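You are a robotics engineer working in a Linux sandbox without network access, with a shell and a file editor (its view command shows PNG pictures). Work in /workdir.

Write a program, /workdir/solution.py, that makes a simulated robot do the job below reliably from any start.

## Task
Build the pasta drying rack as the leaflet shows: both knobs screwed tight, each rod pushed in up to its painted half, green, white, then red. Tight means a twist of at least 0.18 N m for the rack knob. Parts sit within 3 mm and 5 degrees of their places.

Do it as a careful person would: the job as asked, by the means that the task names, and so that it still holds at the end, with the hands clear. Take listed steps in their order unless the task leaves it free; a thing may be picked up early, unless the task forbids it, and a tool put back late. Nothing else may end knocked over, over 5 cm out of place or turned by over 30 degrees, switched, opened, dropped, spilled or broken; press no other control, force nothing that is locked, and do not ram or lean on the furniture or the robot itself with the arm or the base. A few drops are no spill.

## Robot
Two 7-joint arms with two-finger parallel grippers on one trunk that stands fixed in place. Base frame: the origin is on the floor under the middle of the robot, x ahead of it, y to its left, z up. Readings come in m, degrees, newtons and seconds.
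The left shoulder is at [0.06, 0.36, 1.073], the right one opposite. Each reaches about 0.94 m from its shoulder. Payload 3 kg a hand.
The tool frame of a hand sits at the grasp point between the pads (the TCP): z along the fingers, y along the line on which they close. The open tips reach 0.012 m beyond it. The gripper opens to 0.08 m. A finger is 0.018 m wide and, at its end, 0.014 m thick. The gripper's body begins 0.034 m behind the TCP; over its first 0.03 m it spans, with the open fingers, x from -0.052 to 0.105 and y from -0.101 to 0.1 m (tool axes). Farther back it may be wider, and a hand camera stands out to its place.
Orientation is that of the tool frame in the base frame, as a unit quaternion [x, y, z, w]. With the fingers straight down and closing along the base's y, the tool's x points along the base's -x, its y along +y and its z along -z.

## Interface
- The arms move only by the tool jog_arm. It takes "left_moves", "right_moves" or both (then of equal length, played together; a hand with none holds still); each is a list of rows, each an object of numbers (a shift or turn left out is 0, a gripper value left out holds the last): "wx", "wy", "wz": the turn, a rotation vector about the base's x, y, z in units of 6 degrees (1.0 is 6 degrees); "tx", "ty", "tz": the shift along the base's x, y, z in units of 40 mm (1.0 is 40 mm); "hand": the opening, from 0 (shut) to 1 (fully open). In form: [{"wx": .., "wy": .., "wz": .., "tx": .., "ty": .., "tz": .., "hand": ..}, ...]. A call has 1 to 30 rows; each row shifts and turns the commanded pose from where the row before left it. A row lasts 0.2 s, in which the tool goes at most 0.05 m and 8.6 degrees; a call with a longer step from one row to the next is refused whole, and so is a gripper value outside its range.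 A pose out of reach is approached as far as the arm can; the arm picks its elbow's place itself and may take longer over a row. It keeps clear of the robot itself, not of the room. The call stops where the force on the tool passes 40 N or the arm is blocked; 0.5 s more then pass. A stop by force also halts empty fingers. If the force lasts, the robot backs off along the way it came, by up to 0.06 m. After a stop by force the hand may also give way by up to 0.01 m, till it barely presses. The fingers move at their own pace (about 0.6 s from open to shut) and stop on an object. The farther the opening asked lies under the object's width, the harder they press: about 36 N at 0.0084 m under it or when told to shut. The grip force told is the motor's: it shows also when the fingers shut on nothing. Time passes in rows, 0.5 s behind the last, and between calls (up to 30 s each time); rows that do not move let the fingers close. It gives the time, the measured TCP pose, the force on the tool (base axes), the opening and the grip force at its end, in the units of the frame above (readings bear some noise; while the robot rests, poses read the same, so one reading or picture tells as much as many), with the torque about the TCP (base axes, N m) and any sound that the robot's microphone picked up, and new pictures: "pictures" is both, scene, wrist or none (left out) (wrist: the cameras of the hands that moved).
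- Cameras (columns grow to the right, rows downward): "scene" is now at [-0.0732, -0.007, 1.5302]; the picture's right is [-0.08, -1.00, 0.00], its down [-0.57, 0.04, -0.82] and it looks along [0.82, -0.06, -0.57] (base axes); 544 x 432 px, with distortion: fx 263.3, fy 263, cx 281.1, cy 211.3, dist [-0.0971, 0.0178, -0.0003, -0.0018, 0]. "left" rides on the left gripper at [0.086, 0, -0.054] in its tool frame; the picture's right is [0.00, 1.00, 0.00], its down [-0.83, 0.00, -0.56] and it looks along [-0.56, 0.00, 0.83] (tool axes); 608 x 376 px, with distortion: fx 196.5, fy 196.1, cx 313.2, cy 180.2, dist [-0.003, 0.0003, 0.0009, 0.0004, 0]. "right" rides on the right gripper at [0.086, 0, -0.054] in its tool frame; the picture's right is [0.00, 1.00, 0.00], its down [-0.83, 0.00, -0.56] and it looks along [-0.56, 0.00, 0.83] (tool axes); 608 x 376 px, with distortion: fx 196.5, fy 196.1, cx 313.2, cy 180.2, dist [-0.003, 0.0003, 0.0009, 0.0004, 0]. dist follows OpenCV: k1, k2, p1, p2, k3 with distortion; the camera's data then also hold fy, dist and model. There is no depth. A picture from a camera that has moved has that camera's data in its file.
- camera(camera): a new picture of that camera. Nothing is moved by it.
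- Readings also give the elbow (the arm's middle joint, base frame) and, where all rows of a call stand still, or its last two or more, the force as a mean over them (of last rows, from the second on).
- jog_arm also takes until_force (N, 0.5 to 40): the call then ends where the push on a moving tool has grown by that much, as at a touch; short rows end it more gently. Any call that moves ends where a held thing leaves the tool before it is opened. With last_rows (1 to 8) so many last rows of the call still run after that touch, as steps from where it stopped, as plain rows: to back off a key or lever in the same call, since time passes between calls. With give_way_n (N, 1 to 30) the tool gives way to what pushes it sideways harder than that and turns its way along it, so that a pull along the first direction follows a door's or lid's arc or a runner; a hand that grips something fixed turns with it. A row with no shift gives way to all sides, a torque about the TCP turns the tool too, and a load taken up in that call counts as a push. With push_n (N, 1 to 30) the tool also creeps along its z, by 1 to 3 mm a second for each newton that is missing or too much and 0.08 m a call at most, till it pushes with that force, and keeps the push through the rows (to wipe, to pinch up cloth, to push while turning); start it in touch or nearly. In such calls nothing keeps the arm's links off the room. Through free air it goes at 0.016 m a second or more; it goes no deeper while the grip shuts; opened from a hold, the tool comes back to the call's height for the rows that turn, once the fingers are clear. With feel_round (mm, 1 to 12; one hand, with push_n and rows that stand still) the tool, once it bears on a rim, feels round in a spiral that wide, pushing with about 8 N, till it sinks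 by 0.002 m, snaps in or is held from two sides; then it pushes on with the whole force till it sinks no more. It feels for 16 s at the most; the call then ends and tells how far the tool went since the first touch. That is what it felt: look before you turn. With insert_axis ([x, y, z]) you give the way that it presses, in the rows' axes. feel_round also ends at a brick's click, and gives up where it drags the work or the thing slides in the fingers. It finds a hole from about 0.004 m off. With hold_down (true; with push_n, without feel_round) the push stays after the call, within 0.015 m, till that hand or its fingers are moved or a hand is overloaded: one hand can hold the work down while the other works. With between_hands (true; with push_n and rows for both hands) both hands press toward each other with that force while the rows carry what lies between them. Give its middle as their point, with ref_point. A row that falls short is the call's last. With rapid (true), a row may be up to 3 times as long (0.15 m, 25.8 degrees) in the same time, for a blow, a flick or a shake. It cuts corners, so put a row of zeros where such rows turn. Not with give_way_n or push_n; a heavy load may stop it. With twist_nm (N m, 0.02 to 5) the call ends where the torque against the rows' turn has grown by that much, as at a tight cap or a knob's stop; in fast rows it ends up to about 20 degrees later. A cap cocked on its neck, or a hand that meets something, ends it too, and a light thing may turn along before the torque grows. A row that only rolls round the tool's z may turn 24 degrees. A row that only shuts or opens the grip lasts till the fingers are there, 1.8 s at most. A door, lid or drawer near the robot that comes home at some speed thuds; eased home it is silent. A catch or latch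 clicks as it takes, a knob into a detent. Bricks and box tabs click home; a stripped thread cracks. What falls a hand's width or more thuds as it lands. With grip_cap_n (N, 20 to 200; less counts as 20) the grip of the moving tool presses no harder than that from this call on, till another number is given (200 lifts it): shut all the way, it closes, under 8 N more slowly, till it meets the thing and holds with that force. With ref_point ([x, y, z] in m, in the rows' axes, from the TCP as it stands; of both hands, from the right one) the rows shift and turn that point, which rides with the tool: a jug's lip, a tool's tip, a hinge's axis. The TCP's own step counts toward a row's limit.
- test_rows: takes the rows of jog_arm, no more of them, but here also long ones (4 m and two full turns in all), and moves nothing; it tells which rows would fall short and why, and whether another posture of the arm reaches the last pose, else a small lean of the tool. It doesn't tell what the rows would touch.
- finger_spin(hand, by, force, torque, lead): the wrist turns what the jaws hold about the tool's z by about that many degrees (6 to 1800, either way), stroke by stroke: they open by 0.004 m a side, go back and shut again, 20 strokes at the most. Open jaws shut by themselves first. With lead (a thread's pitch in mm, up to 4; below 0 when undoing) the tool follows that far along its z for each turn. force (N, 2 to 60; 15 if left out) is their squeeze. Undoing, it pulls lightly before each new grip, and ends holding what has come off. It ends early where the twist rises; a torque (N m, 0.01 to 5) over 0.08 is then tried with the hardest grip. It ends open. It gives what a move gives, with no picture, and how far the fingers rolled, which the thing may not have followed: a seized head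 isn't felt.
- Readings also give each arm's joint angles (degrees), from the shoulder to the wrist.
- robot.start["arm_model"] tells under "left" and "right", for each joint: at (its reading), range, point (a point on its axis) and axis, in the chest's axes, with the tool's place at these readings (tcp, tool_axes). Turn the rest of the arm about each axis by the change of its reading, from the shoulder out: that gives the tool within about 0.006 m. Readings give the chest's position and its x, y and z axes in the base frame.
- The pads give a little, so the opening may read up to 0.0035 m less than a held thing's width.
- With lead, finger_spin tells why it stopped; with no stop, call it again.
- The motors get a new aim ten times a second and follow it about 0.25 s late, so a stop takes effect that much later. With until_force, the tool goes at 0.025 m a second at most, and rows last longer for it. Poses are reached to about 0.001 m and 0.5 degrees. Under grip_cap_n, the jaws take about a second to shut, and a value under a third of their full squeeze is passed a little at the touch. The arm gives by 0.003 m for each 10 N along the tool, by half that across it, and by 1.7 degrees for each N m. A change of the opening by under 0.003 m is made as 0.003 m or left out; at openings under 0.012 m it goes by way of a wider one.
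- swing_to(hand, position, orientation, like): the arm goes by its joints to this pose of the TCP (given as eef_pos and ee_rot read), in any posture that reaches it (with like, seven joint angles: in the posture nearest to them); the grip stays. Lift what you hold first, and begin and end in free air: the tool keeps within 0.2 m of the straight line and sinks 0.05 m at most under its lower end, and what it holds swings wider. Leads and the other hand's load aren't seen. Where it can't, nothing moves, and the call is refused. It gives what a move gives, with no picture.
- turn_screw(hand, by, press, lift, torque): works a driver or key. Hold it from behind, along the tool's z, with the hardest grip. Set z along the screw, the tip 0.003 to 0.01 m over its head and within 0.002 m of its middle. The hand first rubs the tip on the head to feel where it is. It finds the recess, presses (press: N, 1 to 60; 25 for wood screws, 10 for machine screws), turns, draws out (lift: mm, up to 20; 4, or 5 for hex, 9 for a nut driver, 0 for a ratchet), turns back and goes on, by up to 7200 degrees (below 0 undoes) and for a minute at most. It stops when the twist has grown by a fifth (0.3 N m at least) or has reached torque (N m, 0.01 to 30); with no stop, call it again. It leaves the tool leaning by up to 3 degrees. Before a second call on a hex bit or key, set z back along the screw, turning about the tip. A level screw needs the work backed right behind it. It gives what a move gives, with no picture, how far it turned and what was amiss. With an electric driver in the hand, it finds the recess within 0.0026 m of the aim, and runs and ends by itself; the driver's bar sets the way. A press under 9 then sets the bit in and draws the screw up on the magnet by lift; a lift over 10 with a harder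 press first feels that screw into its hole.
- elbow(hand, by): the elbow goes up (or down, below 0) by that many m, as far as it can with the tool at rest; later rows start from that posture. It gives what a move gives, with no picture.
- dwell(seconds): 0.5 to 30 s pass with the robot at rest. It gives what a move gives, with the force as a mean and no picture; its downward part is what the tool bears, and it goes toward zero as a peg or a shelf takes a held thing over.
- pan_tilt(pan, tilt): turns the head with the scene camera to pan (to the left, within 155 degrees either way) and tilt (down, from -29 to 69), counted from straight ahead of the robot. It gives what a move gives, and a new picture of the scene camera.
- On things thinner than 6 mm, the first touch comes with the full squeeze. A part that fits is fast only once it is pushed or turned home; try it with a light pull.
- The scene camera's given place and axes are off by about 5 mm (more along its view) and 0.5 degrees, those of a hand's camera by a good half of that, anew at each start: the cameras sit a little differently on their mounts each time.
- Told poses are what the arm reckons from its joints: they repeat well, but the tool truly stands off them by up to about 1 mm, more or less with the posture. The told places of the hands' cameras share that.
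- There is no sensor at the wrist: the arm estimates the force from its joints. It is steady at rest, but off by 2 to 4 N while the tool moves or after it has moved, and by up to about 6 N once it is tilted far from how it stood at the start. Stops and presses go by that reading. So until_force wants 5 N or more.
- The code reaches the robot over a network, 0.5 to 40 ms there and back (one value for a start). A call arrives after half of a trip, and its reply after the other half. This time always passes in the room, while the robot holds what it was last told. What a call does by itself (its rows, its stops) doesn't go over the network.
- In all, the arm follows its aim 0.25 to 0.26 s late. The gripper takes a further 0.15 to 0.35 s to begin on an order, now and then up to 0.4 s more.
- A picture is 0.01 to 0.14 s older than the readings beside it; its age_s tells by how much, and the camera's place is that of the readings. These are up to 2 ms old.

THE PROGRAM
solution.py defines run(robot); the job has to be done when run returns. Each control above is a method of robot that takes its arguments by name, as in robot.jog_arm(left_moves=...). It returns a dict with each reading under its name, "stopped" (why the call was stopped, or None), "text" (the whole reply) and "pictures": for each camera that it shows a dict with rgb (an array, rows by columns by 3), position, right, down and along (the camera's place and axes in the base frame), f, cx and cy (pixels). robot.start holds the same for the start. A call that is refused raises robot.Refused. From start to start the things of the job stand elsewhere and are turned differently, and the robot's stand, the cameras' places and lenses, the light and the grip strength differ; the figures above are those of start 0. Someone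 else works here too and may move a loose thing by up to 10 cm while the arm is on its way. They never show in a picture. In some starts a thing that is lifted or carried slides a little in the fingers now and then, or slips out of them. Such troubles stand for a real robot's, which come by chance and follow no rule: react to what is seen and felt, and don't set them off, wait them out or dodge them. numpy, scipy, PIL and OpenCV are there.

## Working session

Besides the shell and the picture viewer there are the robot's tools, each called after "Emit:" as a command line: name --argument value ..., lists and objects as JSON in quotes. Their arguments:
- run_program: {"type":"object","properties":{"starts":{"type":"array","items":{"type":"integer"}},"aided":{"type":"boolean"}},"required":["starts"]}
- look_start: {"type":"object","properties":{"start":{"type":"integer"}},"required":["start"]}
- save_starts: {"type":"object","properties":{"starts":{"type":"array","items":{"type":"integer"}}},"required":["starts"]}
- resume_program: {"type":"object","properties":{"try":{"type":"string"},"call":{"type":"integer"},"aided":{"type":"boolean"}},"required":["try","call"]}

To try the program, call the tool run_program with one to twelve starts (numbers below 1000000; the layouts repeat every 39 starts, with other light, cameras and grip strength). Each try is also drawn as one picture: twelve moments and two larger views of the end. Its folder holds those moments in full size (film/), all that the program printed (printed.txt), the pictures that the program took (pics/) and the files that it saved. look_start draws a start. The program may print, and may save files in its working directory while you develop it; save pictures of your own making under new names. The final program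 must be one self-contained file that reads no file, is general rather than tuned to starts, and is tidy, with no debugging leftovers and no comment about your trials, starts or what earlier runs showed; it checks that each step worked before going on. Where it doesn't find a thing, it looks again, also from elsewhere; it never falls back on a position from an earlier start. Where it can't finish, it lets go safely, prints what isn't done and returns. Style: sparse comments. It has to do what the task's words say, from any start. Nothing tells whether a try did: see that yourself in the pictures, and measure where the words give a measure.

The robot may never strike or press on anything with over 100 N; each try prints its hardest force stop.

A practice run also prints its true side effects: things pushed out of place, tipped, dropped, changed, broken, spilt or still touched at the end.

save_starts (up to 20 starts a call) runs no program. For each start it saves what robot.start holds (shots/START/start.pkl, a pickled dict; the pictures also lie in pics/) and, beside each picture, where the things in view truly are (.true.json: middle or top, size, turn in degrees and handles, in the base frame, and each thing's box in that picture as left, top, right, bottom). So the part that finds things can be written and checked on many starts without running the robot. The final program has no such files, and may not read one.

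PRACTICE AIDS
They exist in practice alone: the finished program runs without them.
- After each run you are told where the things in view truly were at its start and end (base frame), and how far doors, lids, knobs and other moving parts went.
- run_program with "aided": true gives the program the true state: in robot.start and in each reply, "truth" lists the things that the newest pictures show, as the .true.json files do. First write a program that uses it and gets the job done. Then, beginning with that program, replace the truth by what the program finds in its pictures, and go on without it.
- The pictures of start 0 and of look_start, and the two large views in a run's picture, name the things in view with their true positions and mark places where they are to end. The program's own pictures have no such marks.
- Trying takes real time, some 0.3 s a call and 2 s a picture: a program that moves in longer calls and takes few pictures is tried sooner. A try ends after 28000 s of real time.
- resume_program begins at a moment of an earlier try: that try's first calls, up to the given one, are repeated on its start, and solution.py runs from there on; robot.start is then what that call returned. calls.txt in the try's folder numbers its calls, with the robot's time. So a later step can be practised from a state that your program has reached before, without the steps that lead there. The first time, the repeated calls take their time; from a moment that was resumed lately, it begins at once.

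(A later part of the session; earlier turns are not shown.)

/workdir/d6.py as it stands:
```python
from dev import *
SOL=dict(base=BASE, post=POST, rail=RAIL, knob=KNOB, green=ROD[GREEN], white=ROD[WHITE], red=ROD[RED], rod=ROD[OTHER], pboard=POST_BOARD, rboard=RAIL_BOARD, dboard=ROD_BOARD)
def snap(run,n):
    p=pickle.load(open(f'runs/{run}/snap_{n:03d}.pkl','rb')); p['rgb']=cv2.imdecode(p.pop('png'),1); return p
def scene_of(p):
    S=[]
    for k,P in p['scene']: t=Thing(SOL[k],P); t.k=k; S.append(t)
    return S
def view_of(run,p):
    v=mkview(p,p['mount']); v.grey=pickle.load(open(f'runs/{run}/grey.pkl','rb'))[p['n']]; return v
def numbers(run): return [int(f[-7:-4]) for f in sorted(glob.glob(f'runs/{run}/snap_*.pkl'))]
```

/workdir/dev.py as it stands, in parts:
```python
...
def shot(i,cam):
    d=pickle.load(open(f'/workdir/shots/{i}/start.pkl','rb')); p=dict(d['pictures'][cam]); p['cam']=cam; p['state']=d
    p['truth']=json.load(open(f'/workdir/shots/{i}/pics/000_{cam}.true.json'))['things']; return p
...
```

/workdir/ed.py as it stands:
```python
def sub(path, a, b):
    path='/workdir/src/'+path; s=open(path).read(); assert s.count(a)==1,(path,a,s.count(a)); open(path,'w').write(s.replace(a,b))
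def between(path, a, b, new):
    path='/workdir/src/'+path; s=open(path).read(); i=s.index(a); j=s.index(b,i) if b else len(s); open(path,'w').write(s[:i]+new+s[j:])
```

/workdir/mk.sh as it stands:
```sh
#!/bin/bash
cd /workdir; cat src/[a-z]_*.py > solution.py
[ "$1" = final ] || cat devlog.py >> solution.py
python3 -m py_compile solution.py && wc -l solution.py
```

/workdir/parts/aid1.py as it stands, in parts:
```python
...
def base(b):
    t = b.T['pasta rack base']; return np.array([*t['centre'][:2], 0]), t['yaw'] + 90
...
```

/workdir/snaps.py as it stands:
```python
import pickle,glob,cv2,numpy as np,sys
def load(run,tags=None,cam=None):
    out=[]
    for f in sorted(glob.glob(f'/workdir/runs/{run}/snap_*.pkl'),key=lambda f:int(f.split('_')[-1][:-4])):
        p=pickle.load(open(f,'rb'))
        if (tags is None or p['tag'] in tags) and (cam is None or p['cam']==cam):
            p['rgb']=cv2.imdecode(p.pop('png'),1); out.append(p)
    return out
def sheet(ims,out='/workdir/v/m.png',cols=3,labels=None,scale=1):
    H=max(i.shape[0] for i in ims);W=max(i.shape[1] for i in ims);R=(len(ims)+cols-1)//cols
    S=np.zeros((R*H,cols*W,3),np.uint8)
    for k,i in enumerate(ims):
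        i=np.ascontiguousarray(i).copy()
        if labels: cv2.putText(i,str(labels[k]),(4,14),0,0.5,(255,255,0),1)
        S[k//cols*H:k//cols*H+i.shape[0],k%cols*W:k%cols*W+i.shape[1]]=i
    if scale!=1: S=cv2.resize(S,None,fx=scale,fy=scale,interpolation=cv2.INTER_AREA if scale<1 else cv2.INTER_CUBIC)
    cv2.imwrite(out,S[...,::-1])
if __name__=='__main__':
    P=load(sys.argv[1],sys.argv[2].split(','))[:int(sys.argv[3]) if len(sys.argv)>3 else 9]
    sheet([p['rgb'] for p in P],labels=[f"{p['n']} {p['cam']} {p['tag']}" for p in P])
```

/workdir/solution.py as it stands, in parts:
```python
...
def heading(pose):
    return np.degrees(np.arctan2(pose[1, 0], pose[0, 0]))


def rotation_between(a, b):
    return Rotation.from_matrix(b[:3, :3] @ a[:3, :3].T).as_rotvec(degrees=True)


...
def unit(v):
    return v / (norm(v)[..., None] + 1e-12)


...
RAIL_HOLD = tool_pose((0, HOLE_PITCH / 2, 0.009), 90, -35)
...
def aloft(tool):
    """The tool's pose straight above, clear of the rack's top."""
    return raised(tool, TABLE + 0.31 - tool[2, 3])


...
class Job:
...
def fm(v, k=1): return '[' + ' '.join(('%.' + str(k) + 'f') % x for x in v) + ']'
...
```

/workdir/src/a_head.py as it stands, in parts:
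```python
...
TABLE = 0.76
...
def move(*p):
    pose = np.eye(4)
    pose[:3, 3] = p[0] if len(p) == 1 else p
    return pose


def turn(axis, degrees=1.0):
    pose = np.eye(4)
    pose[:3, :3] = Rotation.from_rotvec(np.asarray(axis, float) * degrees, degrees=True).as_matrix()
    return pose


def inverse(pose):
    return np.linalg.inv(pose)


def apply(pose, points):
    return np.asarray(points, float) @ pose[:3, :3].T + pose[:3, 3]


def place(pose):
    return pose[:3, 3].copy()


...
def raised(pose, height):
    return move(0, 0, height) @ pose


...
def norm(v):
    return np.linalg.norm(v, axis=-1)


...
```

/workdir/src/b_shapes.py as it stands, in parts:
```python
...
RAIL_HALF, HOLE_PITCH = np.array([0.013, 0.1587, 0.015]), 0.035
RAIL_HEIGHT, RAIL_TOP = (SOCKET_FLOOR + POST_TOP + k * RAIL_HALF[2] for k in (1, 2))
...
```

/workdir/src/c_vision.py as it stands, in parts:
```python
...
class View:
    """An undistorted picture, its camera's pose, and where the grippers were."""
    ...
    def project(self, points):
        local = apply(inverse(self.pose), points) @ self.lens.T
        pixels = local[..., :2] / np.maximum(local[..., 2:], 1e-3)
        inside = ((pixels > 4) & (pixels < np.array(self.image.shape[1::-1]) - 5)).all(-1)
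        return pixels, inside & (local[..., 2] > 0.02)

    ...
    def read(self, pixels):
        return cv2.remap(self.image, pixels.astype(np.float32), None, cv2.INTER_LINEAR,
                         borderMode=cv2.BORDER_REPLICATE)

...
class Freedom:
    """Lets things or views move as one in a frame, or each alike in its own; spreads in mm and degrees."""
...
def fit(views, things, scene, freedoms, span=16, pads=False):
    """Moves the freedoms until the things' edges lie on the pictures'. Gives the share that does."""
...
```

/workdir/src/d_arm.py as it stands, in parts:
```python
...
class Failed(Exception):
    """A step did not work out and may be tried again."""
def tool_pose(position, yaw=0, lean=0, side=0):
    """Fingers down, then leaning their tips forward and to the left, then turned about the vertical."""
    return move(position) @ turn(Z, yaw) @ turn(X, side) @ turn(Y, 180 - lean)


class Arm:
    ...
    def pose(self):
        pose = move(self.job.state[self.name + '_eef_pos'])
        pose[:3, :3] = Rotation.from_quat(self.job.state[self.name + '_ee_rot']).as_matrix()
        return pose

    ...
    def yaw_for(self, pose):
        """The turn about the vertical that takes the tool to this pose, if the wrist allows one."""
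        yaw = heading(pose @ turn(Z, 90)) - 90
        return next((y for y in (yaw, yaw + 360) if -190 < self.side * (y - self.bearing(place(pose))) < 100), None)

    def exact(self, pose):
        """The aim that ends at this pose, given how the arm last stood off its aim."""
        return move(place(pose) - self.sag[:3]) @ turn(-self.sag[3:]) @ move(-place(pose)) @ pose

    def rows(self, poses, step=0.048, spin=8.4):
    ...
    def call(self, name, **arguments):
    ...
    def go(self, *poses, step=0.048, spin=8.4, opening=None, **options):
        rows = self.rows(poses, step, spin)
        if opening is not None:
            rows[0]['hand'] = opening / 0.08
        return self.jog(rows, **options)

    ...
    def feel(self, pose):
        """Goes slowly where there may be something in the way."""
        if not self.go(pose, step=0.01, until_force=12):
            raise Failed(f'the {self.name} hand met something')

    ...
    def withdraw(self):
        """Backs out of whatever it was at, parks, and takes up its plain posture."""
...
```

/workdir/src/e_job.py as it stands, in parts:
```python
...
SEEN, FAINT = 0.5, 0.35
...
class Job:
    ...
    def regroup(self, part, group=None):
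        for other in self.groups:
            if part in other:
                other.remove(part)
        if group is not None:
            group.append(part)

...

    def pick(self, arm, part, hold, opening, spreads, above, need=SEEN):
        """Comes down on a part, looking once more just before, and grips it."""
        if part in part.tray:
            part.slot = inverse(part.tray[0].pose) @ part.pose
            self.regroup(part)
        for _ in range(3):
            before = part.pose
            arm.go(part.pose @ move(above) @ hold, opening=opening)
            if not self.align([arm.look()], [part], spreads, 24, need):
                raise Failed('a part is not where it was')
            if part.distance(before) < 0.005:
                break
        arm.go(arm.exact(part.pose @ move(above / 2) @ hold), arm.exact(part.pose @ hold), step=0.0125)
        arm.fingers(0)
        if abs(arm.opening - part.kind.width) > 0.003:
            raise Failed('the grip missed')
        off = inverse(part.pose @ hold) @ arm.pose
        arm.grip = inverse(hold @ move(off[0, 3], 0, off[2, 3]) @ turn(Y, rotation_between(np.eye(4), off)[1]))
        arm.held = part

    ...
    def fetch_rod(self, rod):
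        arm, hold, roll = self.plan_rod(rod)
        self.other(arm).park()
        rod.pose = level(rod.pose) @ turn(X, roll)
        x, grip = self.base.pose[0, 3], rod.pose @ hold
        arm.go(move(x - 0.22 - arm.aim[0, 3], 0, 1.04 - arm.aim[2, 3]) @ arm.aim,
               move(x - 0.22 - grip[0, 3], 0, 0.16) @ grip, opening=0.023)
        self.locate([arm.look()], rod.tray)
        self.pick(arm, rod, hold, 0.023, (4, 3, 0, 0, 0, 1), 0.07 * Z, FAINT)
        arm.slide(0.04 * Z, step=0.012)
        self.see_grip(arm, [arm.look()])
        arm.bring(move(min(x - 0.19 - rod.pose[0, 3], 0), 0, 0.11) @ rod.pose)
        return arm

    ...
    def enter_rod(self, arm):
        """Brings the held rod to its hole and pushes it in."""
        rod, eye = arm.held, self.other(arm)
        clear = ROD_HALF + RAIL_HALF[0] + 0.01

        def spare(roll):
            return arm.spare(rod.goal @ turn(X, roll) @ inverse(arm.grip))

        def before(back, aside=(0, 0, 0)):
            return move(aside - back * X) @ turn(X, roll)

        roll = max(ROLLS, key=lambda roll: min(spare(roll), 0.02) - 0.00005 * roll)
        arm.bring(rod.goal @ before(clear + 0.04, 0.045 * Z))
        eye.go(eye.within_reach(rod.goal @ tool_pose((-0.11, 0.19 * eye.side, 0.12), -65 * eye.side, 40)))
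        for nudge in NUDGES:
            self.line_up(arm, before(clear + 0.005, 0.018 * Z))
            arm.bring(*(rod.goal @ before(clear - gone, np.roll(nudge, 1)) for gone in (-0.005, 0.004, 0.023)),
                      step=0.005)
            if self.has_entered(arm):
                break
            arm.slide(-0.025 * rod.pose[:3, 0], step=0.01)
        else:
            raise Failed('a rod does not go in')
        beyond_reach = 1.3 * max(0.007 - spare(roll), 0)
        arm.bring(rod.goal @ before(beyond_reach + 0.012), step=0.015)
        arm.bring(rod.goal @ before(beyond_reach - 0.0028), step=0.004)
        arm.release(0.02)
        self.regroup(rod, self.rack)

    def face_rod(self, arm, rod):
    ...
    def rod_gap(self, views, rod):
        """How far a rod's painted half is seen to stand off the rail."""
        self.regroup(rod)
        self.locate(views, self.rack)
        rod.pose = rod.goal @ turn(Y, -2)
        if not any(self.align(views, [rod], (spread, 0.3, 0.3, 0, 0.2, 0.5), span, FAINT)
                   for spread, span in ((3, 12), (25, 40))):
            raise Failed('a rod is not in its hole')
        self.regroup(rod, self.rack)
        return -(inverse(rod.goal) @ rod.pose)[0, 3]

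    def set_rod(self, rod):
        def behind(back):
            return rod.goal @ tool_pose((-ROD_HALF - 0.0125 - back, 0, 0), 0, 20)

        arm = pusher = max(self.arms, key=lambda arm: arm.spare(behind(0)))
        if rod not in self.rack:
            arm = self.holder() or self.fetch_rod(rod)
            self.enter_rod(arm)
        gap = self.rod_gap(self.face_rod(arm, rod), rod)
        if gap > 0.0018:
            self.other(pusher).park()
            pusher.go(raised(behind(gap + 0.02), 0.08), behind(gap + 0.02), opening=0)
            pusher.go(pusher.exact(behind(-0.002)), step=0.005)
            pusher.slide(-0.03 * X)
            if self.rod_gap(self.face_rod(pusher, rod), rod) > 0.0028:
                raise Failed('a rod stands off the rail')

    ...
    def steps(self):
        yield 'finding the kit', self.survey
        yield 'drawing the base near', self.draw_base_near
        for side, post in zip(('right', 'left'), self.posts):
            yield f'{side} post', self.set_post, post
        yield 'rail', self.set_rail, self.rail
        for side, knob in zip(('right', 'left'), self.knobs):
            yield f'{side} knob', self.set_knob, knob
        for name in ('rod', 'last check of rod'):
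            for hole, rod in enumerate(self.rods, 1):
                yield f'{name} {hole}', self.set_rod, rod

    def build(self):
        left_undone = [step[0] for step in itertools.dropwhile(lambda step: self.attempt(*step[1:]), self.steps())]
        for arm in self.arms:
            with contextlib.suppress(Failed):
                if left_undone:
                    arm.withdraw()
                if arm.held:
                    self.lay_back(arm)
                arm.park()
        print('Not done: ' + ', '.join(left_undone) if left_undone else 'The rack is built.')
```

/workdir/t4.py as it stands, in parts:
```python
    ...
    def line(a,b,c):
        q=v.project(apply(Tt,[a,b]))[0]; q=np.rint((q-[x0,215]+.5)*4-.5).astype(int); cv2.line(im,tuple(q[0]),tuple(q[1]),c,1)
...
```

```bash
cd /workdir && export OMP_NUM_THREADS=1 && cat dev.py | head -40; cat > g1.py <<'E'
from d6 import *
import re
for run in sys.argv[1:]:
  for n in numbers(run):
    p=snap(run,n)
    if 'face_rod' not in p['tag']: continue
    v=view_of(run,p); S=scene_of(p); base=S[0]
    tool=v.hands[0].pose
    rods=[t for t in S if t.k in('green','white','red') and t.pose[2,3]>0.9]
    rod=min(rods,key=lambda t:abs((inverse(base.pose)@t.pose)[1,3]-(inverse(base.pose)@tool@move(0,0,0))[1,3]))
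    rack=[base]+[t for t in S if t is not rod and t is not base and (t.k in('post','rail','knob') or t in rods)]
    fit([v],rack,S,[Freedom(rack,(3,3,0,0,0,.7),base.pose)])
    y=round((inverse(base.pose)@rod.pose)[1,3]/HOLE_PITCH)*HOLE_PITCH
    goal=base.pose@move(0,y,RAIL_HEIGHT)
    T=[x for x in p['truth'] if 'drying rod' in x['name']]
    x=min(T,key=lambda x:norm(np.array(x['centre'])-place(goal))*0+norm((np.array(x['centre'])-place(goal))[1:]))
    true=-apply(inverse(goal),x['centre'])[0]
    out=[]
    for back in (0,.015,.03,.045,.06):
        rod.pose=goal@turn(Y,-2)@move(-back*X)
        s=fit([v],[rod],S,[Freedom([rod],(6,.3,.3,0,.2,.5),rod.pose)],16)
        out.append('%.2f@%4.1f'%(s,-(inverse(goal)@rod.pose)[0,3]*1000))
    print(run[9:],n,rod.k[0],'true %4.1f'%(true*1000),*out)
E
python3 g1.py 021_start119 021_start130 021_start133 021_start145 021_start142 021_start147
```

```text
import glob,pickle,json,sys,time
src=''.join(open(f).read() for f in sorted(glob.glob('/workdir/src/[a-z]_*.py')))
exec(compile(src,'solution','exec'))
np.set_printoptions(precision=2, suppress=True, linewidth=200)
from snaps import load,sheet
def true_things(truth):
    out={}
    for t in truth:
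        n=t['name']; c=np.array(t['centre']); R=turn(Z,t['yaw']+90); s=None
        if n=='pasta rack base': s,dz=BASE,None
        elif n=='post board': s,dz=POST_BOARD,None
        elif n=='rail board': s,dz=RAIL_BOARD,None
        elif n=='rod board': s,dz=ROD_BOARD,None
        elif n=='rack post': s,dz=POST,-0.1145
        elif n=='rack rail': s,dz=RAIL,0
        elif n=='rack knob': s,dz=KNOB,-0.0135
        elif 'drying rod' in n: s,dz=ROD[dict(green=GREEN,white=WHITE,red=RED)[n.split()[0]]],0; R=R@turn(Y,90-t['tilt'])
        if s is None: continue
        if dz is None: c[2]=TABLE
        else: c[2]+=dz
        th=Thing(s,move(c)@R); th.name=n; th.true=th.pose.copy(); out.setdefault(n.replace('pasta ','').replace('rack ','').replace(' drying rod',''),[]).append(th)
    return out
def flat(T): return [t for v in T.values() for t in v]
def shot(i,cam):
    d=pickle.load(open(f'/workdir/shots/{i}/start.pkl','rb')); p=dict(d['pictures'][cam]); p['cam']=cam; p['state']=d
    p['truth']=json.load(open(f'/workdir/shots/{i}/pics/000_{cam}.true.json'))['things']; return p
GREY=np.array([140,143,150],np.float32)
def draw(view,things,scene,z=2,box=None):
    im=cv2.resize(np.clip(view.image,0,255).astype(np.uint8),None,fx=z,fy=z,interpolation=cv2.INTER_CUBIC)
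    for t in things:
        e=Edges(view,t,scene,3)
        if not len(e.points): continue
        best=e.score[:,3:10].max(1)
        for p,b,c in zip(e.pixels,best,e.clear):
            cv2.circle(im,tuple(np.rint(((p+.5)*z-.5)*16).astype(int)),14,((0,255,0) if b>0.2 else (255,0,0)) if c else ((0,200,255) if b>0.2 else (255,0,255)),-1,cv2.LINE_AA,4)
    return im if box is None else im[box[1]*z:box[3]*z,box[0]*z:box[2]*z]
def tool(st,h):
    P=move(st[h+'_eef_pos']); P[:3,:3]=Rotation.from_quat(st[h+'_ee_rot']).as_matrix(); return P
def delta(a,b):
    d=inverse(a)@b; return np.r_[d[:3,3]*1000,Rotation.from_matrix(d[:3,:3]).as_rotvec(degrees=True)]
119 290 g true -0.0 0.96@-0.8 0.98@-0.2 0.52@23.1 0.51@34.0 0.34@57.5
119 323 g true -0.0 0.98@-0.3 0.98@-0.1 0.55@16.9 0.53@35.1 0.38@59.4
119 356 w true 26.1 0.57@ 8.1 0.89@26.2 0.89@26.3 0.45@43.4 0.40@65.5
119 389 w true -0.4 0.81@ 0.1 0.81@ 0.2 0.48@13.2 0.30@41.9 0.20@65.8
119 423 w true -0.5 0.79@-1.2 0.81@-1.0 0.67@12.8 0.28@43.3 0.09@62.2
119 456 r true  2.8 1.00@ 3.0 1.00@ 3.0 0.50@34.0 0.51@36.2 0.38@54.4
119 463 r true -0.2 0.98@-1.3 0.60@ 8.8 0.52@30.2 0.46@32.9 0.31@51.2
119 497 r true -1.5 0.98@-1.6 0.62@ 3.2 0.51@27.3 0.55@36.3 0.30@55.1
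119 501 g true  0.5 0.95@-0.6 0.95@-0.4 0.55@18.1 0.48@35.9 0.34@57.9
119 504 g true  0.5 0.97@-0.6 0.97@-0.5 0.55@14.9 0.49@35.5 0.30@56.7
119 507 w true 26.5 0.51@ 8.4 0.87@26.0 0.87@26.1 0.45@45.4 0.36@65.4
119 513 w true 26.6 0.46@ 3.9 0.80@25.5 0.80@25.6 0.47@41.6 0.32@59.2
119 516 w true -0.2 0.90@-0.8 0.90@-0.7 0.52@14.7 0.31@48.0 0.29@58.1
119 519 w true  0.0 0.76@-1.1 0.76@-0.8 0.40@18.0 0.25@41.3 0.14@61.4
119 522 r true -1.0 0.85@-1.6 0.52@ 7.9 0.45@30.1 0.44@39.3 0.34@50.7
119 525 r true -0.5 0.84@-2.2 0.57@13.1 0.57@24.9 0.36@37.1 0.18@57.5
130 305 g true  0.2 1.00@-0.0 1.00@ 0.1 0.59@15.1 0.52@35.2 0.30@60.0
130 344 g true  1.7 1.00@-0.4 1.00@-0.0 0.65@15.2 0.53@28.0 0.41@48.5
130 377 w true 27.2 0.71@ 5.1 0.93@26.2 0.93@26.4 0.95@26.4 0.38@62.5
130 410 w true  1.2 0.91@ 0.3 0.82@ 4.8 0.50@12.9 0.38@46.4 0.29@56.6
130 443 w true -0.2 0.96@ 0.2 0.96@ 0.3 0.53@11.7 0.37@46.4 0.26@66.8
130 476 r true  2.4 1.00@ 1.9 1.00@ 2.0 0.50@26.1 0.52@35.9 0.39@55.8
130 509 r true -1.1 0.93@-0.7 0.45@14.2 0.59@28.5 0.44@43.0 0.38@52.5
130 513 g true -0.1 1.00@-0.3 1.00@-0.2 0.54@17.8 0.46@41.5 0.34@51.2
130 516 g true -0.2 1.00@-0.9 0.98@ 1.9 0.63@15.4 0.50@34.8 0.32@61.4
130 519 w true 26.2 0.60@-3.4 0.96@26.8 0.96@26.9 0.52@40.0 0.19@69.3
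130 525 w true 25.9 0.58@ 1.9 0.94@26.1 0.94@26.3 0.33@44.0 0.17@60.5
130 528 w true  0.4 0.76@ 0.5 0.77@ 1.2 0.58@10.8 0.22@41.0 0.11@62.9
130 531 w true -0.5 0.87@-0.4 0.87@-0.2 0.51@15.8 0.37@41.2 0.24@55.3
130 534 r true  0.4 1.00@ 0.3 1.00@ 0.4 0.54@26.3 0.44@43.9 0.30@54.9
130 537 r true -0.8 0.87@-1.1 0.54@15.9 0.53@28.3 0.52@36.0 0.34@55.7
133 351 g true  1.0 1.00@ 0.9 1.00@ 1.1 0.59@12.4 0.49@34.3 0.37@59.5
133 384 g true  0.1 1.00@ 0.4 1.00@ 1.0 0.57@10.4 0.46@39.9 0.36@59.4
133 417 w true 27.0 0.61@11.4 0.58@20.4 0.96@27.8 0.48@39.4 0.51@60.2
133 423 w true  0.3 0.95@ 0.7 0.97@ 0.8 0.59@19.7 0.40@43.4 0.34@60.7
133 457 w true  0.5 0.82@-0.2 0.80@ 0.2 0.64@17.8 0.30@49.5 0.26@54.1
133 490 w true  0.1 0.92@-0.7 0.87@ 3.9 0.59@12.9 0.33@42.5 0.26@63.2
133 523 r true  2.7 1.00@ 2.0 1.00@ 2.1 0.42@25.5 0.47@39.7 0.37@52.6
133 556 r true -0.9 0.96@-1.0 0.56@14.6 0.48@33.3 0.51@36.8 0.33@62.0
133 560 g true  0.9 1.00@ 0.7 1.00@ 0.8 0.57@20.2 0.48@35.3 0.32@59.9
133 563 g true  0.6 0.98@ 0.3 1.00@ 0.3 0.55@14.6 0.40@43.2 0.31@59.6
133 566 w true  0.8 0.92@ 0.8 0.95@ 0.9 0.50@19.1 0.22@46.5 0.19@60.1
133 569 w true  0.4 0.82@ 0.4 0.82@ 0.5 0.48@16.4 0.31@24.8 0.21@60.2
133 572 w true -0.1 0.95@ 0.4 0.98@ 0.6 0.60@16.6 0.32@46.8 0.28@60.3
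133 575 r true  3.1 1.00@ 2.3 1.00@ 2.2 0.56@30.5 0.47@39.7 0.30@56.4
133 581 r true -0.1 0.97@-0.3 0.97@-0.1 0.52@32.0 0.52@33.6 0.32@55.2
133 584 r true  0.1 1.00@-0.4 0.55@ 6.2 0.58@29.3 0.52@36.3 0.34@54.8
145 348 g true  3.7 0.98@ 4.0 1.00@ 4.2 0.61@12.1 0.48@32.7 0.37@60.0
145 354 g true -0.8 1.00@-1.0 1.00@-0.8 0.52@24.9 0.40@35.0 0.35@59.6
145 388 g true  5.0 1.00@ 4.1 1.00@ 4.4 0.67@26.6 0.55@34.9 0.45@46.5
145 395 g true -1.4 0.97@-0.9 1.00@ 0.5 0.56@17.0 0.44@42.4 0.32@60.1
145 428 w true -1.0 0.92@-0.2 0.92@-0.0 0.60@17.5 0.34@48.2 0.34@60.6
145 462 w true 12.2 0.80@12.3 0.82@12.5 0.80@17.1 0.38@43.1 0.28@62.2
145 469 w true -1.3 0.74@-0.3 0.74@-0.2 0.41@14.8 0.25@44.1 0.21@61.1
145 503 w true -1.0 0.83@-0.3 0.81@ 3.0 0.51@21.7 0.27@48.7 0.24@64.3
145 536 r true -1.7 0.98@-0.9 0.63@ 3.0 0.54@27.1 0.43@39.2 0.34@53.5
145 569 r true  2.1 0.98@ 2.1 0.98@ 2.4 0.51@26.7 0.60@35.1 0.37@58.1
145 573 g true -0.9 1.00@-0.7 1.00@-0.5 0.56@21.0 0.43@34.5 0.33@60.0
145 576 g true -1.4 0.97@-0.7 0.97@-0.5 0.53@21.5 0.40@38.0 0.35@60.6
145 579 w true -0.4 0.87@-0.1 0.64@ 0.8 0.55@17.5 0.34@42.4 0.24@60.8
145 582 w true -1.3 0.85@-0.6 0.85@-0.5 0.48@18.5 0.32@42.2 0.24@60.3
145 585 w true -0.8 0.77@-0.4 0.77@-0.3 0.41@17.5 0.23@45.8 0.19@61.6
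145 588 r true -2.0 1.00@-1.8 0.62@11.5 0.50@31.7 0.46@37.5 0.27@56.7
145 591 r true  1.1 1.00@ 1.1 1.00@ 1.3 0.60@33.3 0.47@36.8 0.36@57.1
142 366 g true -1.0 0.94@-0.6 0.94@-0.4 0.54@24.7 0.41@44.7 0.31@53.6
142 431 g true  1.4 0.97@-0.8 1.00@-0.5 0.76@22.9 0.47@37.4 0.35@52.9
142 464 w true  1.1 0.91@ 0.7 0.70@10.1 0.56@23.6 0.40@46.8 0.32@56.2
142 497 w true  0.9 0.94@ 1.5 0.94@ 1.6 0.57@21.1 0.52@27.0 0.29@59.4
142 535 w true  0.4 0.94@ 0.0 0.88@ 2.3 0.53@15.8 0.34@49.7 0.32@59.9
142 613 r true -0.2 1.00@-1.2 0.62@ 3.3 0.55@25.7 0.55@35.7 0.37@48.2
142 646 r true -1.3 1.00@-1.7 0.61@ 3.8 0.64@30.1 0.61@34.6 0.40@53.8
142 650 g true  0.5 0.98@-0.2 1.00@ 0.1 0.55@14.8 0.45@40.7 0.26@58.9
142 653 g true  0.7 1.00@-0.0 1.00@ 0.1 0.51@15.6 0.51@35.7 0.34@55.1
142 656 w true  0.9 0.74@ 0.8 0.73@ 1.1 0.45@15.5 0.32@45.6 0.25@57.6
142 659 w true  0.3 0.79@ 1.3 0.81@ 1.5 0.53@10.0 0.28@45.3 0.21@60.3
142 662 w true  0.1 0.73@-1.0 0.79@ 1.2 0.46@15.5 0.25@50.4 0.21@54.5
142 665 r true -0.0 0.96@-1.9 0.60@ 5.8 0.52@32.3 0.51@37.7 0.30@59.4
142 668 r true -1.5 0.92@-2.5 0.49@13.4 0.54@30.9 0.49@36.2 0.32@59.0
147 302 g true -0.2 0.96@-0.4 0.96@-0.2 0.49@14.3 0.50@35.7 0.37@53.1
147 340 g true -0.2 0.96@-0.2 0.96@-0.1 0.58@22.7 0.40@46.3 0.26@58.5
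147 374 w true -0.5 0.91@ 0.1 0.78@11.7 0.68@21.4 0.39@43.4 0.29@60.3
147 412 w true -0.5 0.82@ 0.1 0.72@ 8.3 0.59@17.8 0.33@46.7 0.23@57.7
147 450 w true  0.3 0.75@ 0.8 0.75@ 2.8 0.53@13.9 0.29@47.7 0.22@56.3
147 483 r true -0.1 1.00@-0.5 1.00@-0.2 0.50@20.3 0.47@38.5 0.34@56.3
147 516 r true -0.6 1.00@ 0.0 0.61@ 7.7 0.59@29.0 0.58@37.8 0.38@56.2
147 520 g true  0.8 1.00@-0.3 1.00@-0.2 0.57@18.4 0.49@34.7 0.35@54.1
147 523 g true  0.6 0.96@-0.2 0.98@-0.1 0.57@18.1 0.51@33.5 0.30@56.0
147 526 w true  0.3 0.88@ 0.2 0.90@ 0.1 0.53@17.3 0.38@48.3 0.31@66.7
147 529 w true  1.0 0.84@ 0.2 0.80@ 0.4 0.59@10.1 0.32@47.7 0.22@66.3
147 532 w true  0.8 0.82@ 0.0 0.82@ 0.1 0.46@14.1 0.30@43.2 0.20@66.6
147 535 r true  0.6 0.96@-0.7 0.96@-0.5 0.40@30.6 0.50@34.7 0.33@55.6
147 538 r true  1.0 0.89@ 0.1 0.89@ 0.2 0.51@29.3 0.44@36.2 0.35@56.0
```

```bash
cd /workdir && python3 - <<'E'
import pickle
d=pickle.load(open('shots/0/start.pkl','rb'))
m=d['arm_model']['left']
for k,v in m.items():
    if isinstance(v,list) and isinstance(v[0],dict):
        for j in v: print(j)
    else: print(k,v)
E
cat mock.py | head -50
```

```text
at [18.26, 4.15, 5.24, 116.82, -0.42, 59.01, 23.69]
range [[-164.0, 164.0], [-99.0, 99.0], [-164.0, 164.0], [6.0, 174.0], [-164.0, 164.0], [-33.0, 179.0], [-209.0, 119.0]]
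point [[0.06, 0.36, 0.0], [0.06, 0.36, 0.0], [0.0817, 0.3528, 0.3152], [0.1572, 0.32, 0.3092], [0.4978, 0.1711, 0.1825], [0.4978, 0.1711, 0.1825], [0.5784, 0.1357, 0.0755]]
axis [[0.0, 0.0, -1.0], [0.3133, 0.9497, 0.0], [-0.0687, 0.0227, -0.9974], [0.3985, 0.9171, -0.0066], [-0.7852, 0.3449, 0.5144], [0.402, 0.9157, -0.0003], [-0.0005, 0.0005, 1.0]]
slides [False, False, False, False, False, False, False]
tcp [0.5785, 0.1356, -0.0245]
tool_axes [[-1.0, 0.0002, -0.0005], [0.0002, 1.0, -0.0005], [0.0005, -0.0005, -1.0]]
from dev import *
import collections
def box(lo,hi,d=0.012):
    g=np.stack(np.meshgrid(*[np.linspace(a,b,max(2,int((b-a)/d)+1)) for a,b in zip(lo,hi)],indexing='ij'),-1).reshape(-1,3)
    return g[((g==lo)|(g==hi)).any(1)]
BODY=np.vstack([box((-.052,-.101,-.11),(.036,.101,-.034)),box((.036,-.03,-.085),(.105,.03,-.034)),box((-.05,-.05,-.26),(.05,.05,-.11),.02)])
def fingers(o): return np.vstack([box((-.009,min(s*o/2,s*(o/2+.014)),-.007),(.009,max(s*o/2,s*(o/2+.014)),.012),.006) for s in(-1,1)]+[box((-.009,min(s*(o/2+.008),s*(o/2+.03)),-.034),(.009,max(s*(o/2+.008),s*(o/2+.03)),-.022),.008) for s in(-1,1)])
def dist(t,P):
    L=apply(inverse(t.pose),P); d=9
    for s in t.solids:
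        if norm(L-s.centre).min()>s.radius+0.03: continue
        d=min(d,(L@s.planes[:,:3].T+s.planes[:,3]).max(1).min())
    return d
def label(t):
    for k,v in dict(base=BASE,post=POST,rail=RAIL,knob=KNOB,g=ROD[GREEN],w=ROD[WHITE],r=ROD[RED],pb=POST_BOARD,rb=RAIL_BOARD,db=ROD_BOARD).items():
        if t.solids is v: return k
class Mock:
    class Refused(Exception): pass
    def __init__(s,i):
        s.start=pickle.load(open(f'shots/{i}/start.pkl','rb')); s.st={k:v for k,v in s.start.items() if k!='pictures'}; s.t=0; s.pics=0; s.n=0
        s.P={h:tool(s.st,h) for h in('left','right')}; s.W={}
        s.T={}
        for c in ('scene','left','right'):
            for k,v in true_things(json.load(open(f'shots/{i}/pics/000_{c}.true.json'))['things']).items():
                if len(v)>len(s.T.get(k,[])): s.T[k]=v
    def where(s):
        f=sys._getframe(2);o=[]
        while f:
            if isinstance(f.f_locals.get('self'),Job) and f.f_code.co_name not in('attempt','build'): o.append('%s:%d'%(f.f_code.co_name,f.f_lineno))
            f=f.f_back
        return '<'.join(o[:2]) if o else 'end'
    def warn(s,k,v): s.W[k]=min(s.W.get(k,9),v)
    def jog_arm(s,**kw):
        h='left' if 'left_moves' in kw else 'right'; arm=getattr(s.job,h); rows=kw[h+'_moves']; assert 1<=len(rows)<=30; stop=None; w=s.where(); s.n+=1; s.t+=.5
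        if 'until_force' in kw:
            tot=sum(np.array([r['tx'],r['ty'],r['tz']]) for r in rows)*0.04; tot-=unit(tot)*0.005
            rows=[dict(zip(('tx','ty','tz'),tot/0.04/len(rows)))]*len(rows); stop='asked'
        for r in rows:
            d=np.array([r.get(k,0) for k in('tx','ty','tz')])*.04; a=np.array([r.get(k,0) for k in('wx','wy','wz')])*6; m=3 if kw.get('rapid') else 1
            assert norm(d)<=.05*m and norm(a)<=8.6*m,(w,r)
            s.t+=1.2 if len(r)==1 else .2
            P=s.P[h]; s.P[h]=P=move(place(P)+d)@turn(a)@move(-place(P))@P
            if 'hand' in r:
                o=r['hand']*.08
                if o==0:
                    t=min([t for t in s.job.scene if t not in s.job.boards],key=lambda t:dist(t,place(P)[None])); o=dict(base=.039,post=.0073,rail=.026,knob=.031).get(label(t),.014)
                s.st[h+'_opening']=o
            sp=arm.spare(P)
            if sp<0.004: s.warn((w,'reach'),sp)
            if s.job.rods[0].solids is ROD[OTHER]: continue
```

View /workdir/start0/pics/000_scene.png

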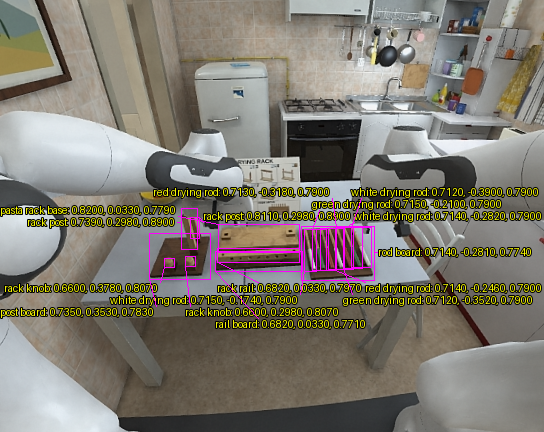

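```bash
cd /workdir && export OMP_NUM_THREADS=1 && python3 - <<'E'
from ed import *
sub('e_job.py',"def pick(self, arm, part, hold, opening, spreads, above, need=SEEN):","def pick(self, arm, part, hold, opening, spreads, above):")
sub('e_job.py',"[part], spreads, 24, need):","[part], spreads, 24, FAINT):")
sub('e_job.py',"(4, 3, 0, 0, 0, 1), 0.07 * Z, FAINT)","(4, 3, 0, 0, 0, 1), 0.07 * Z)")
between('e_job.py',"        rod.pose = rod.goal @ turn(Y, -2)\n","        self.regroup(rod, self.rack)\n        return -(inv",
'''        tries = []
        for back in np.arange(0, 0.11, 0.01):
            rod.pose = rod.goal @ turn(Y, -2) @ move(-back * X)
            share = fit(views, [rod], self.scene, [Freedom([rod], (5, 0.3, 0.3, 0, 0.2, 0.5))])
            tries.append((share - back, rod.pose))
        share, rod.pose = max(tries, key=lambda tried: tried[0])
        if share < SEEN:
            raise Failed('a rod is not in its hole')
''')
sub('e_job.py',"""            pusher.go(raised(behind(gap + 0.02), 0.08), behind(gap + 0.02), opening=0)
""","""            pusher.go(raised(behind(gap + 0.02), 0.06), opening=0)
            pusher.feel(behind(gap + 0.02))
""")
sub('e_job.py',"""        for name in ('rod', 'last check of rod'):
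            for hole, rod in enumerate(self.rods, 1):
                yield f'{name} {hole}', self.set_rod, rod
""","""        for hole, rod in enumerate(self.rods, 1):
            yield f'rod {hole}', self.set_rod, rod
        for rod in self.rods:
            yield 'last check of the rods', self.set_rod, rod
""")
sub('e_job.py',"', '.join(left_undone)","', '.join(dict.fromkeys(left_undone))")
E
python3 - <<'E'
from dev import *
for i in (0,7,20,33):
    p=shot(i,'scene'); P=move(p['position']); P[:3,:3]=np.array([p['right'],p['down'],p['along']]).T
    v=View(p,P,[],[],[])
    g=np.mgrid[0.35:1.45:0.002,-0.8:1.0:0.002,TABLE:TABLE+1][...,0].transpose(1,2,0)[::-1,::-1]
    im=np.clip(v.read(v.project(g)[0]),0,255).astype(np.uint8).copy()
    for x in (0.5,0.6,0.7): cv2.line(im,(0,int((1.448-x)/.002)),(899,int((1.448-x)/.002)),(255,0,0),1)
    for y in (-.4,0,.4): cv2.line(im,(int((.998-y)/.002),0),(int((.998-y)/.002),549),(0,0,255),1)
    globals().setdefault('ims',[]).append(cv2.resize(im[200:],None,fx=.7,fy=.7,interpolation=cv2.INTER_AREA))
sheet(ims,cols=2,labels=[0,7,20,33])
E
```

```text
(no output)
```

View /workdir/v/m.png

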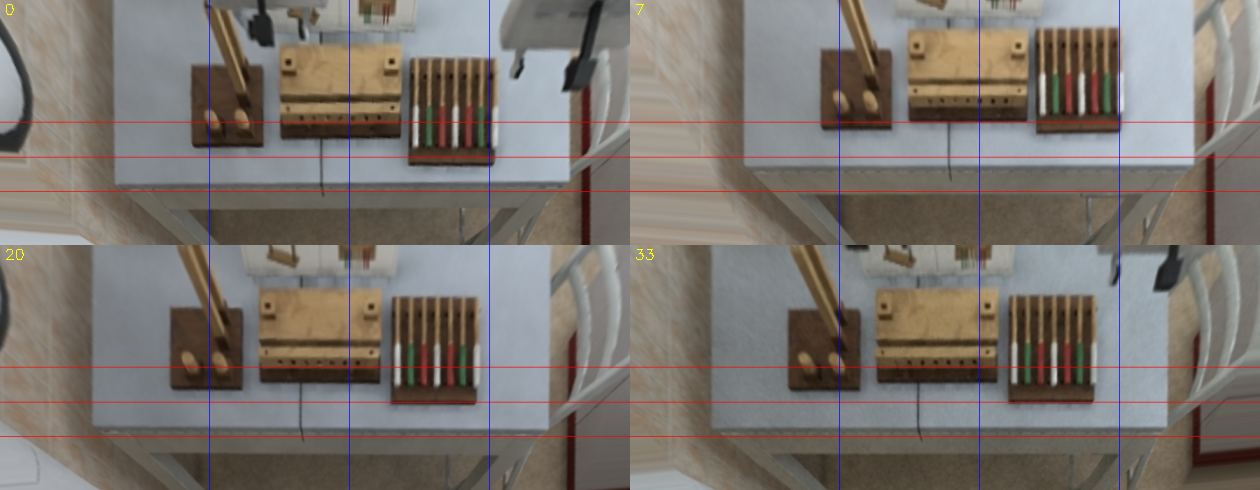

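```bash
cd /workdir && export OMP_NUM_THREADS=1 && python3 - <<'E'
from ed import *
between('d_arm.py',"    def yaw_for(self, pose):","    def exact(self, pose):",
'''    def approach(self, tool):
        """The way to any pose: in free air first the turn about the vertical, then the lean, then out and down."""
        bearing, normal = self.bearing(place(tool)), np.cross(-Z, tool[:3, 2])
        lean = turn(unit(normal), np.degrees(np.arctan2(norm(normal), -tool[2, 2])))
        hub = self.shoulder + apply(turn(Z, bearing), (0.54, 0, 0.06))
        middle = bearing - 45 * self.side
        yaw = middle + (heading(inverse(lean) @ tool) - middle) % 360 - 180
        return [tool_pose(hub, middle), tool_pose(hub, yaw), move(hub - place(tool)) @ tool, aloft(tool), tool]

''')
E
./mk.sh && cat >> solution.py <<'E'
def build(self):
    arm=self.left; base=move(0.82,0.033,TABLE); goal=base@move(0,0,RAIL_HEIGHT+.05)
    spot=base@move(-.2,.55,0.05)
    tests={'rail-35':goal@turn(Y,-90)@RAIL_HOLD,'rail+35':goal@turn(Y,-90)@tool_pose((0,0,0),-90,-35),'rail0':goal@turn(Y,-90)@tool_pose((0,0,0),90,0),'rail0b':goal@turn(Y,-90)@tool_pose((0,0,0),-90,0),
      'spot0':spot@tool_pose((0,0,0),180,-50),'spot-20':spot@tool_pose((0,0,0),160,-50),'back':spot@tool_pose((0,0,0),0,-50),
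      'postR0':base@tool_pose((0,-.14,.26),0,40),'postL0':base@tool_pose((0,.14,.26),0,40),'postL-90':base@tool_pose((0,.14,.26),-90,40)}
    arm.go(arm.rest)
    for k,T in tests.items():
        way=arm.approach(T); aim=arm.aim; rows=arm.rows(way,9,999); arm.aim=aim
        t0=time.time(); r=self.robot.r.test_rows(left_moves=rows); print(k,'%.1fs'%(time.time()-t0),r['text'][:330], r.get('stopped'), list(r)[:6])
        try:
            arm.go(*way); q=arm.job.state['left_joint angles']; arm.go(raised(T,-.02),step=.004); arm.call('dwell',seconds=.5)
            print('   ',fm(q,0),fm(self.state['left_joint angles'],0),fm((place(arm.pose)-place(arm.aim))*1000),fm(rotation_between(arm.aim,arm.pose)))
            arm.go(*way[::-1])
        except Failed as e: print('   ',e,fm(self.state['left_joint angles'],0)); arm.withdraw()
Job.build=build
E
```

```text
1382 solution.py
```

Emit:
run_program --starts '[0]' --aided true

```text
start 0: the program ran to its end; ended at 175 s after 62 calls; force stops 0; side effects: none; picture: runs/022_start0/film.png
truly, at the start (base frame, m): rack post middle [0.739, 0.298, 0.89], turned -90.0 degrees; rack post middle [0.811, 0.298, 0.89], turned -90.0 degrees; rack rail middle [0.682, 0.033, 0.797], turned -90.0 degrees; green drying rod middle [0.715, -0.21, 0.79], turned -91.0 degrees; green drying rod middle [0.712, -0.352, 0.79], turned -91.0 degrees; white drying rod middle [0.715, -0.174, 0.79], turned -91.0 degrees; white drying rod middle [0.714, -0.282, 0.79], turned -91.0 degrees; white drying rod middle [0.712, -0.39, 0.79], turned -91.0 degrees; red drying rod middle [0.714, -0.246, 0.79], turned -91.0 degrees; red drying rod middle [0.713, -0.318, 0.79], turned -91.0 degrees; rack knob middle [0.66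, 0.378, 0.807], turned -90.0 degrees; rack knob middle [0.66, 0.298, 0.807], turned -90.0 degrees; rail board middle [0.682, 0.033, 0.771], turned -90.0 degrees; pasta rack base middle [0.82, 0.033, 0.779], turned -90.0 degrees; post board middle [0.735, 0.353, 0.783], turned -90.0 degrees; rod board middle [0.714, -0.281, 0.774], turned -91.0 degrees
truly, at the end (base frame, m): rack post middle [0.739, 0.298, 0.89], turned -90.0 degrees; rack post middle [0.811, 0.298, 0.89], turned -90.0 degrees; rack rail middle [0.682, 0.033, 0.797], turned -90.0 degrees; green drying rod middle [0.715, -0.21, 0.79], turned -91.0 degrees; green drying rod middle [0.712, -0.352, 0.79], turned -91.0 degrees; white drying rod middle [0.715, -0.174, 0.79], turned -91.0 degrees; white drying rod middle [0.714, -0.282, 0.79], turned -91.0 degrees; white drying rod middle [0.712, -0.39, 0.79], turned -91.0 degrees; red drying rod middle [0.714, -0.246, 0.79], turned -91.0 degrees; red drying rod middle [0.713, -0.318, 0.79], turned -91.0 degrees; rack knob middle [0.66, 0.378, 0.807], turned -90.0 degrees; rack knob middle [0.66, 0.298, 0.807], turned -90.0 degrees; rod board middle [0.714, -0.281, 0.774], turned -91.0 degrees; post board middle [0.735, 0.353, 0.783], turned -90.0 degrees; rail board middle [0.682, 0.033, 0.771], turned -90.0 degrees
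rail-35 0.8s every row is in reach None ['stopped', 'text', 'every row is in reach', 'truth', 'pictures']
    [-8 42 35 90 154 34 -91] [-8 44 34 90 154 35 -92] [-0.1 0.6 -0.1] [-0.1 0.0 0.2]
rail+35 0.1s every row is in reach None ['stopped', 'text', 'every row is in reach', 'truth', 'pictures']
    [-106 -83 102 74 -22 38 15] [-106 -85 102 74 -22 38 16] [0.0 1.7 0.7] [-0.1 0.1 -0.0]
rail0 1.0s every row is in reach None ['stopped', 'text', 'every row is in reach', 'truth', 'pictures']
    the left arm fell short [-112 -99 91 56 164 -12 23]
rail0b 0.5s every row is in reach None ['stopped', 'text', 'every row is in reach', 'truth', 'pictures']
    [-2 46 37 90 -151 55 44] [-1 47 37 90 -152 56 45] [-0.4 -0.7 0.5] [0.0 0.2 0.0]
spot0 1.2s every row is in reach None ['stopped', 'text', 'every row is in reach', 'truth', 'pictures']
    [81 -81 -116 119 -141 20 -124] [82 -83 -117 117 -143 20 -123] [-0.1 -0.9 1.2] [0.2 0.1 0.1]
spot-20 0.1s every row is in reach None ['stopped', 'text', 'every row is in reach', 'truth', 'pictures']
    [82 -79 -121 119 -95 8 -181] [84 -81 -123 117 -97 6 -181] [-0.4 0.1 1.6] [-0.0 0.0 0.2]
back 0.1s every row is in reach None ['stopped', 'text', 'every row is in reach', 'truth', 'pictures']
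    [6 74 -45 55 22 110 -32] [5 76 -44 54 22 108 -31] [-0.5 -0.2 2.0] [-0.2 -0.1 0.1]
postR0 0.4s every row is in reach None ['stopped', 'text', 'every row is in reach', 'truth', 'pictures']
    [40 60 -13 46 -17 43 46] [40 61 -13 47 -18 41 47] [-0.7 -1.0 1.0] [-0.1 0.0 -0.3]
postL0 0.4s every row is in reach None ['stopped', 'text', 'every row is in reach', 'truth', 'pictures']
    [33 33 -22 98 -0 13 19] [33 34 -21 98 -0 11 19] [-0.5 -1.2 1.4] [-0.3 0.1 -0.2]
postL-90 0.1s every row is in reach None ['stopped', 'text', 'every row is in reach', 'truth', 'pictures']
    [31 56 -49 59 78 89 -105] [32 57 -50 59 76 88 -104] [-0.4 -1.4 13.9] [4.7 -0.1 -0.0]
```

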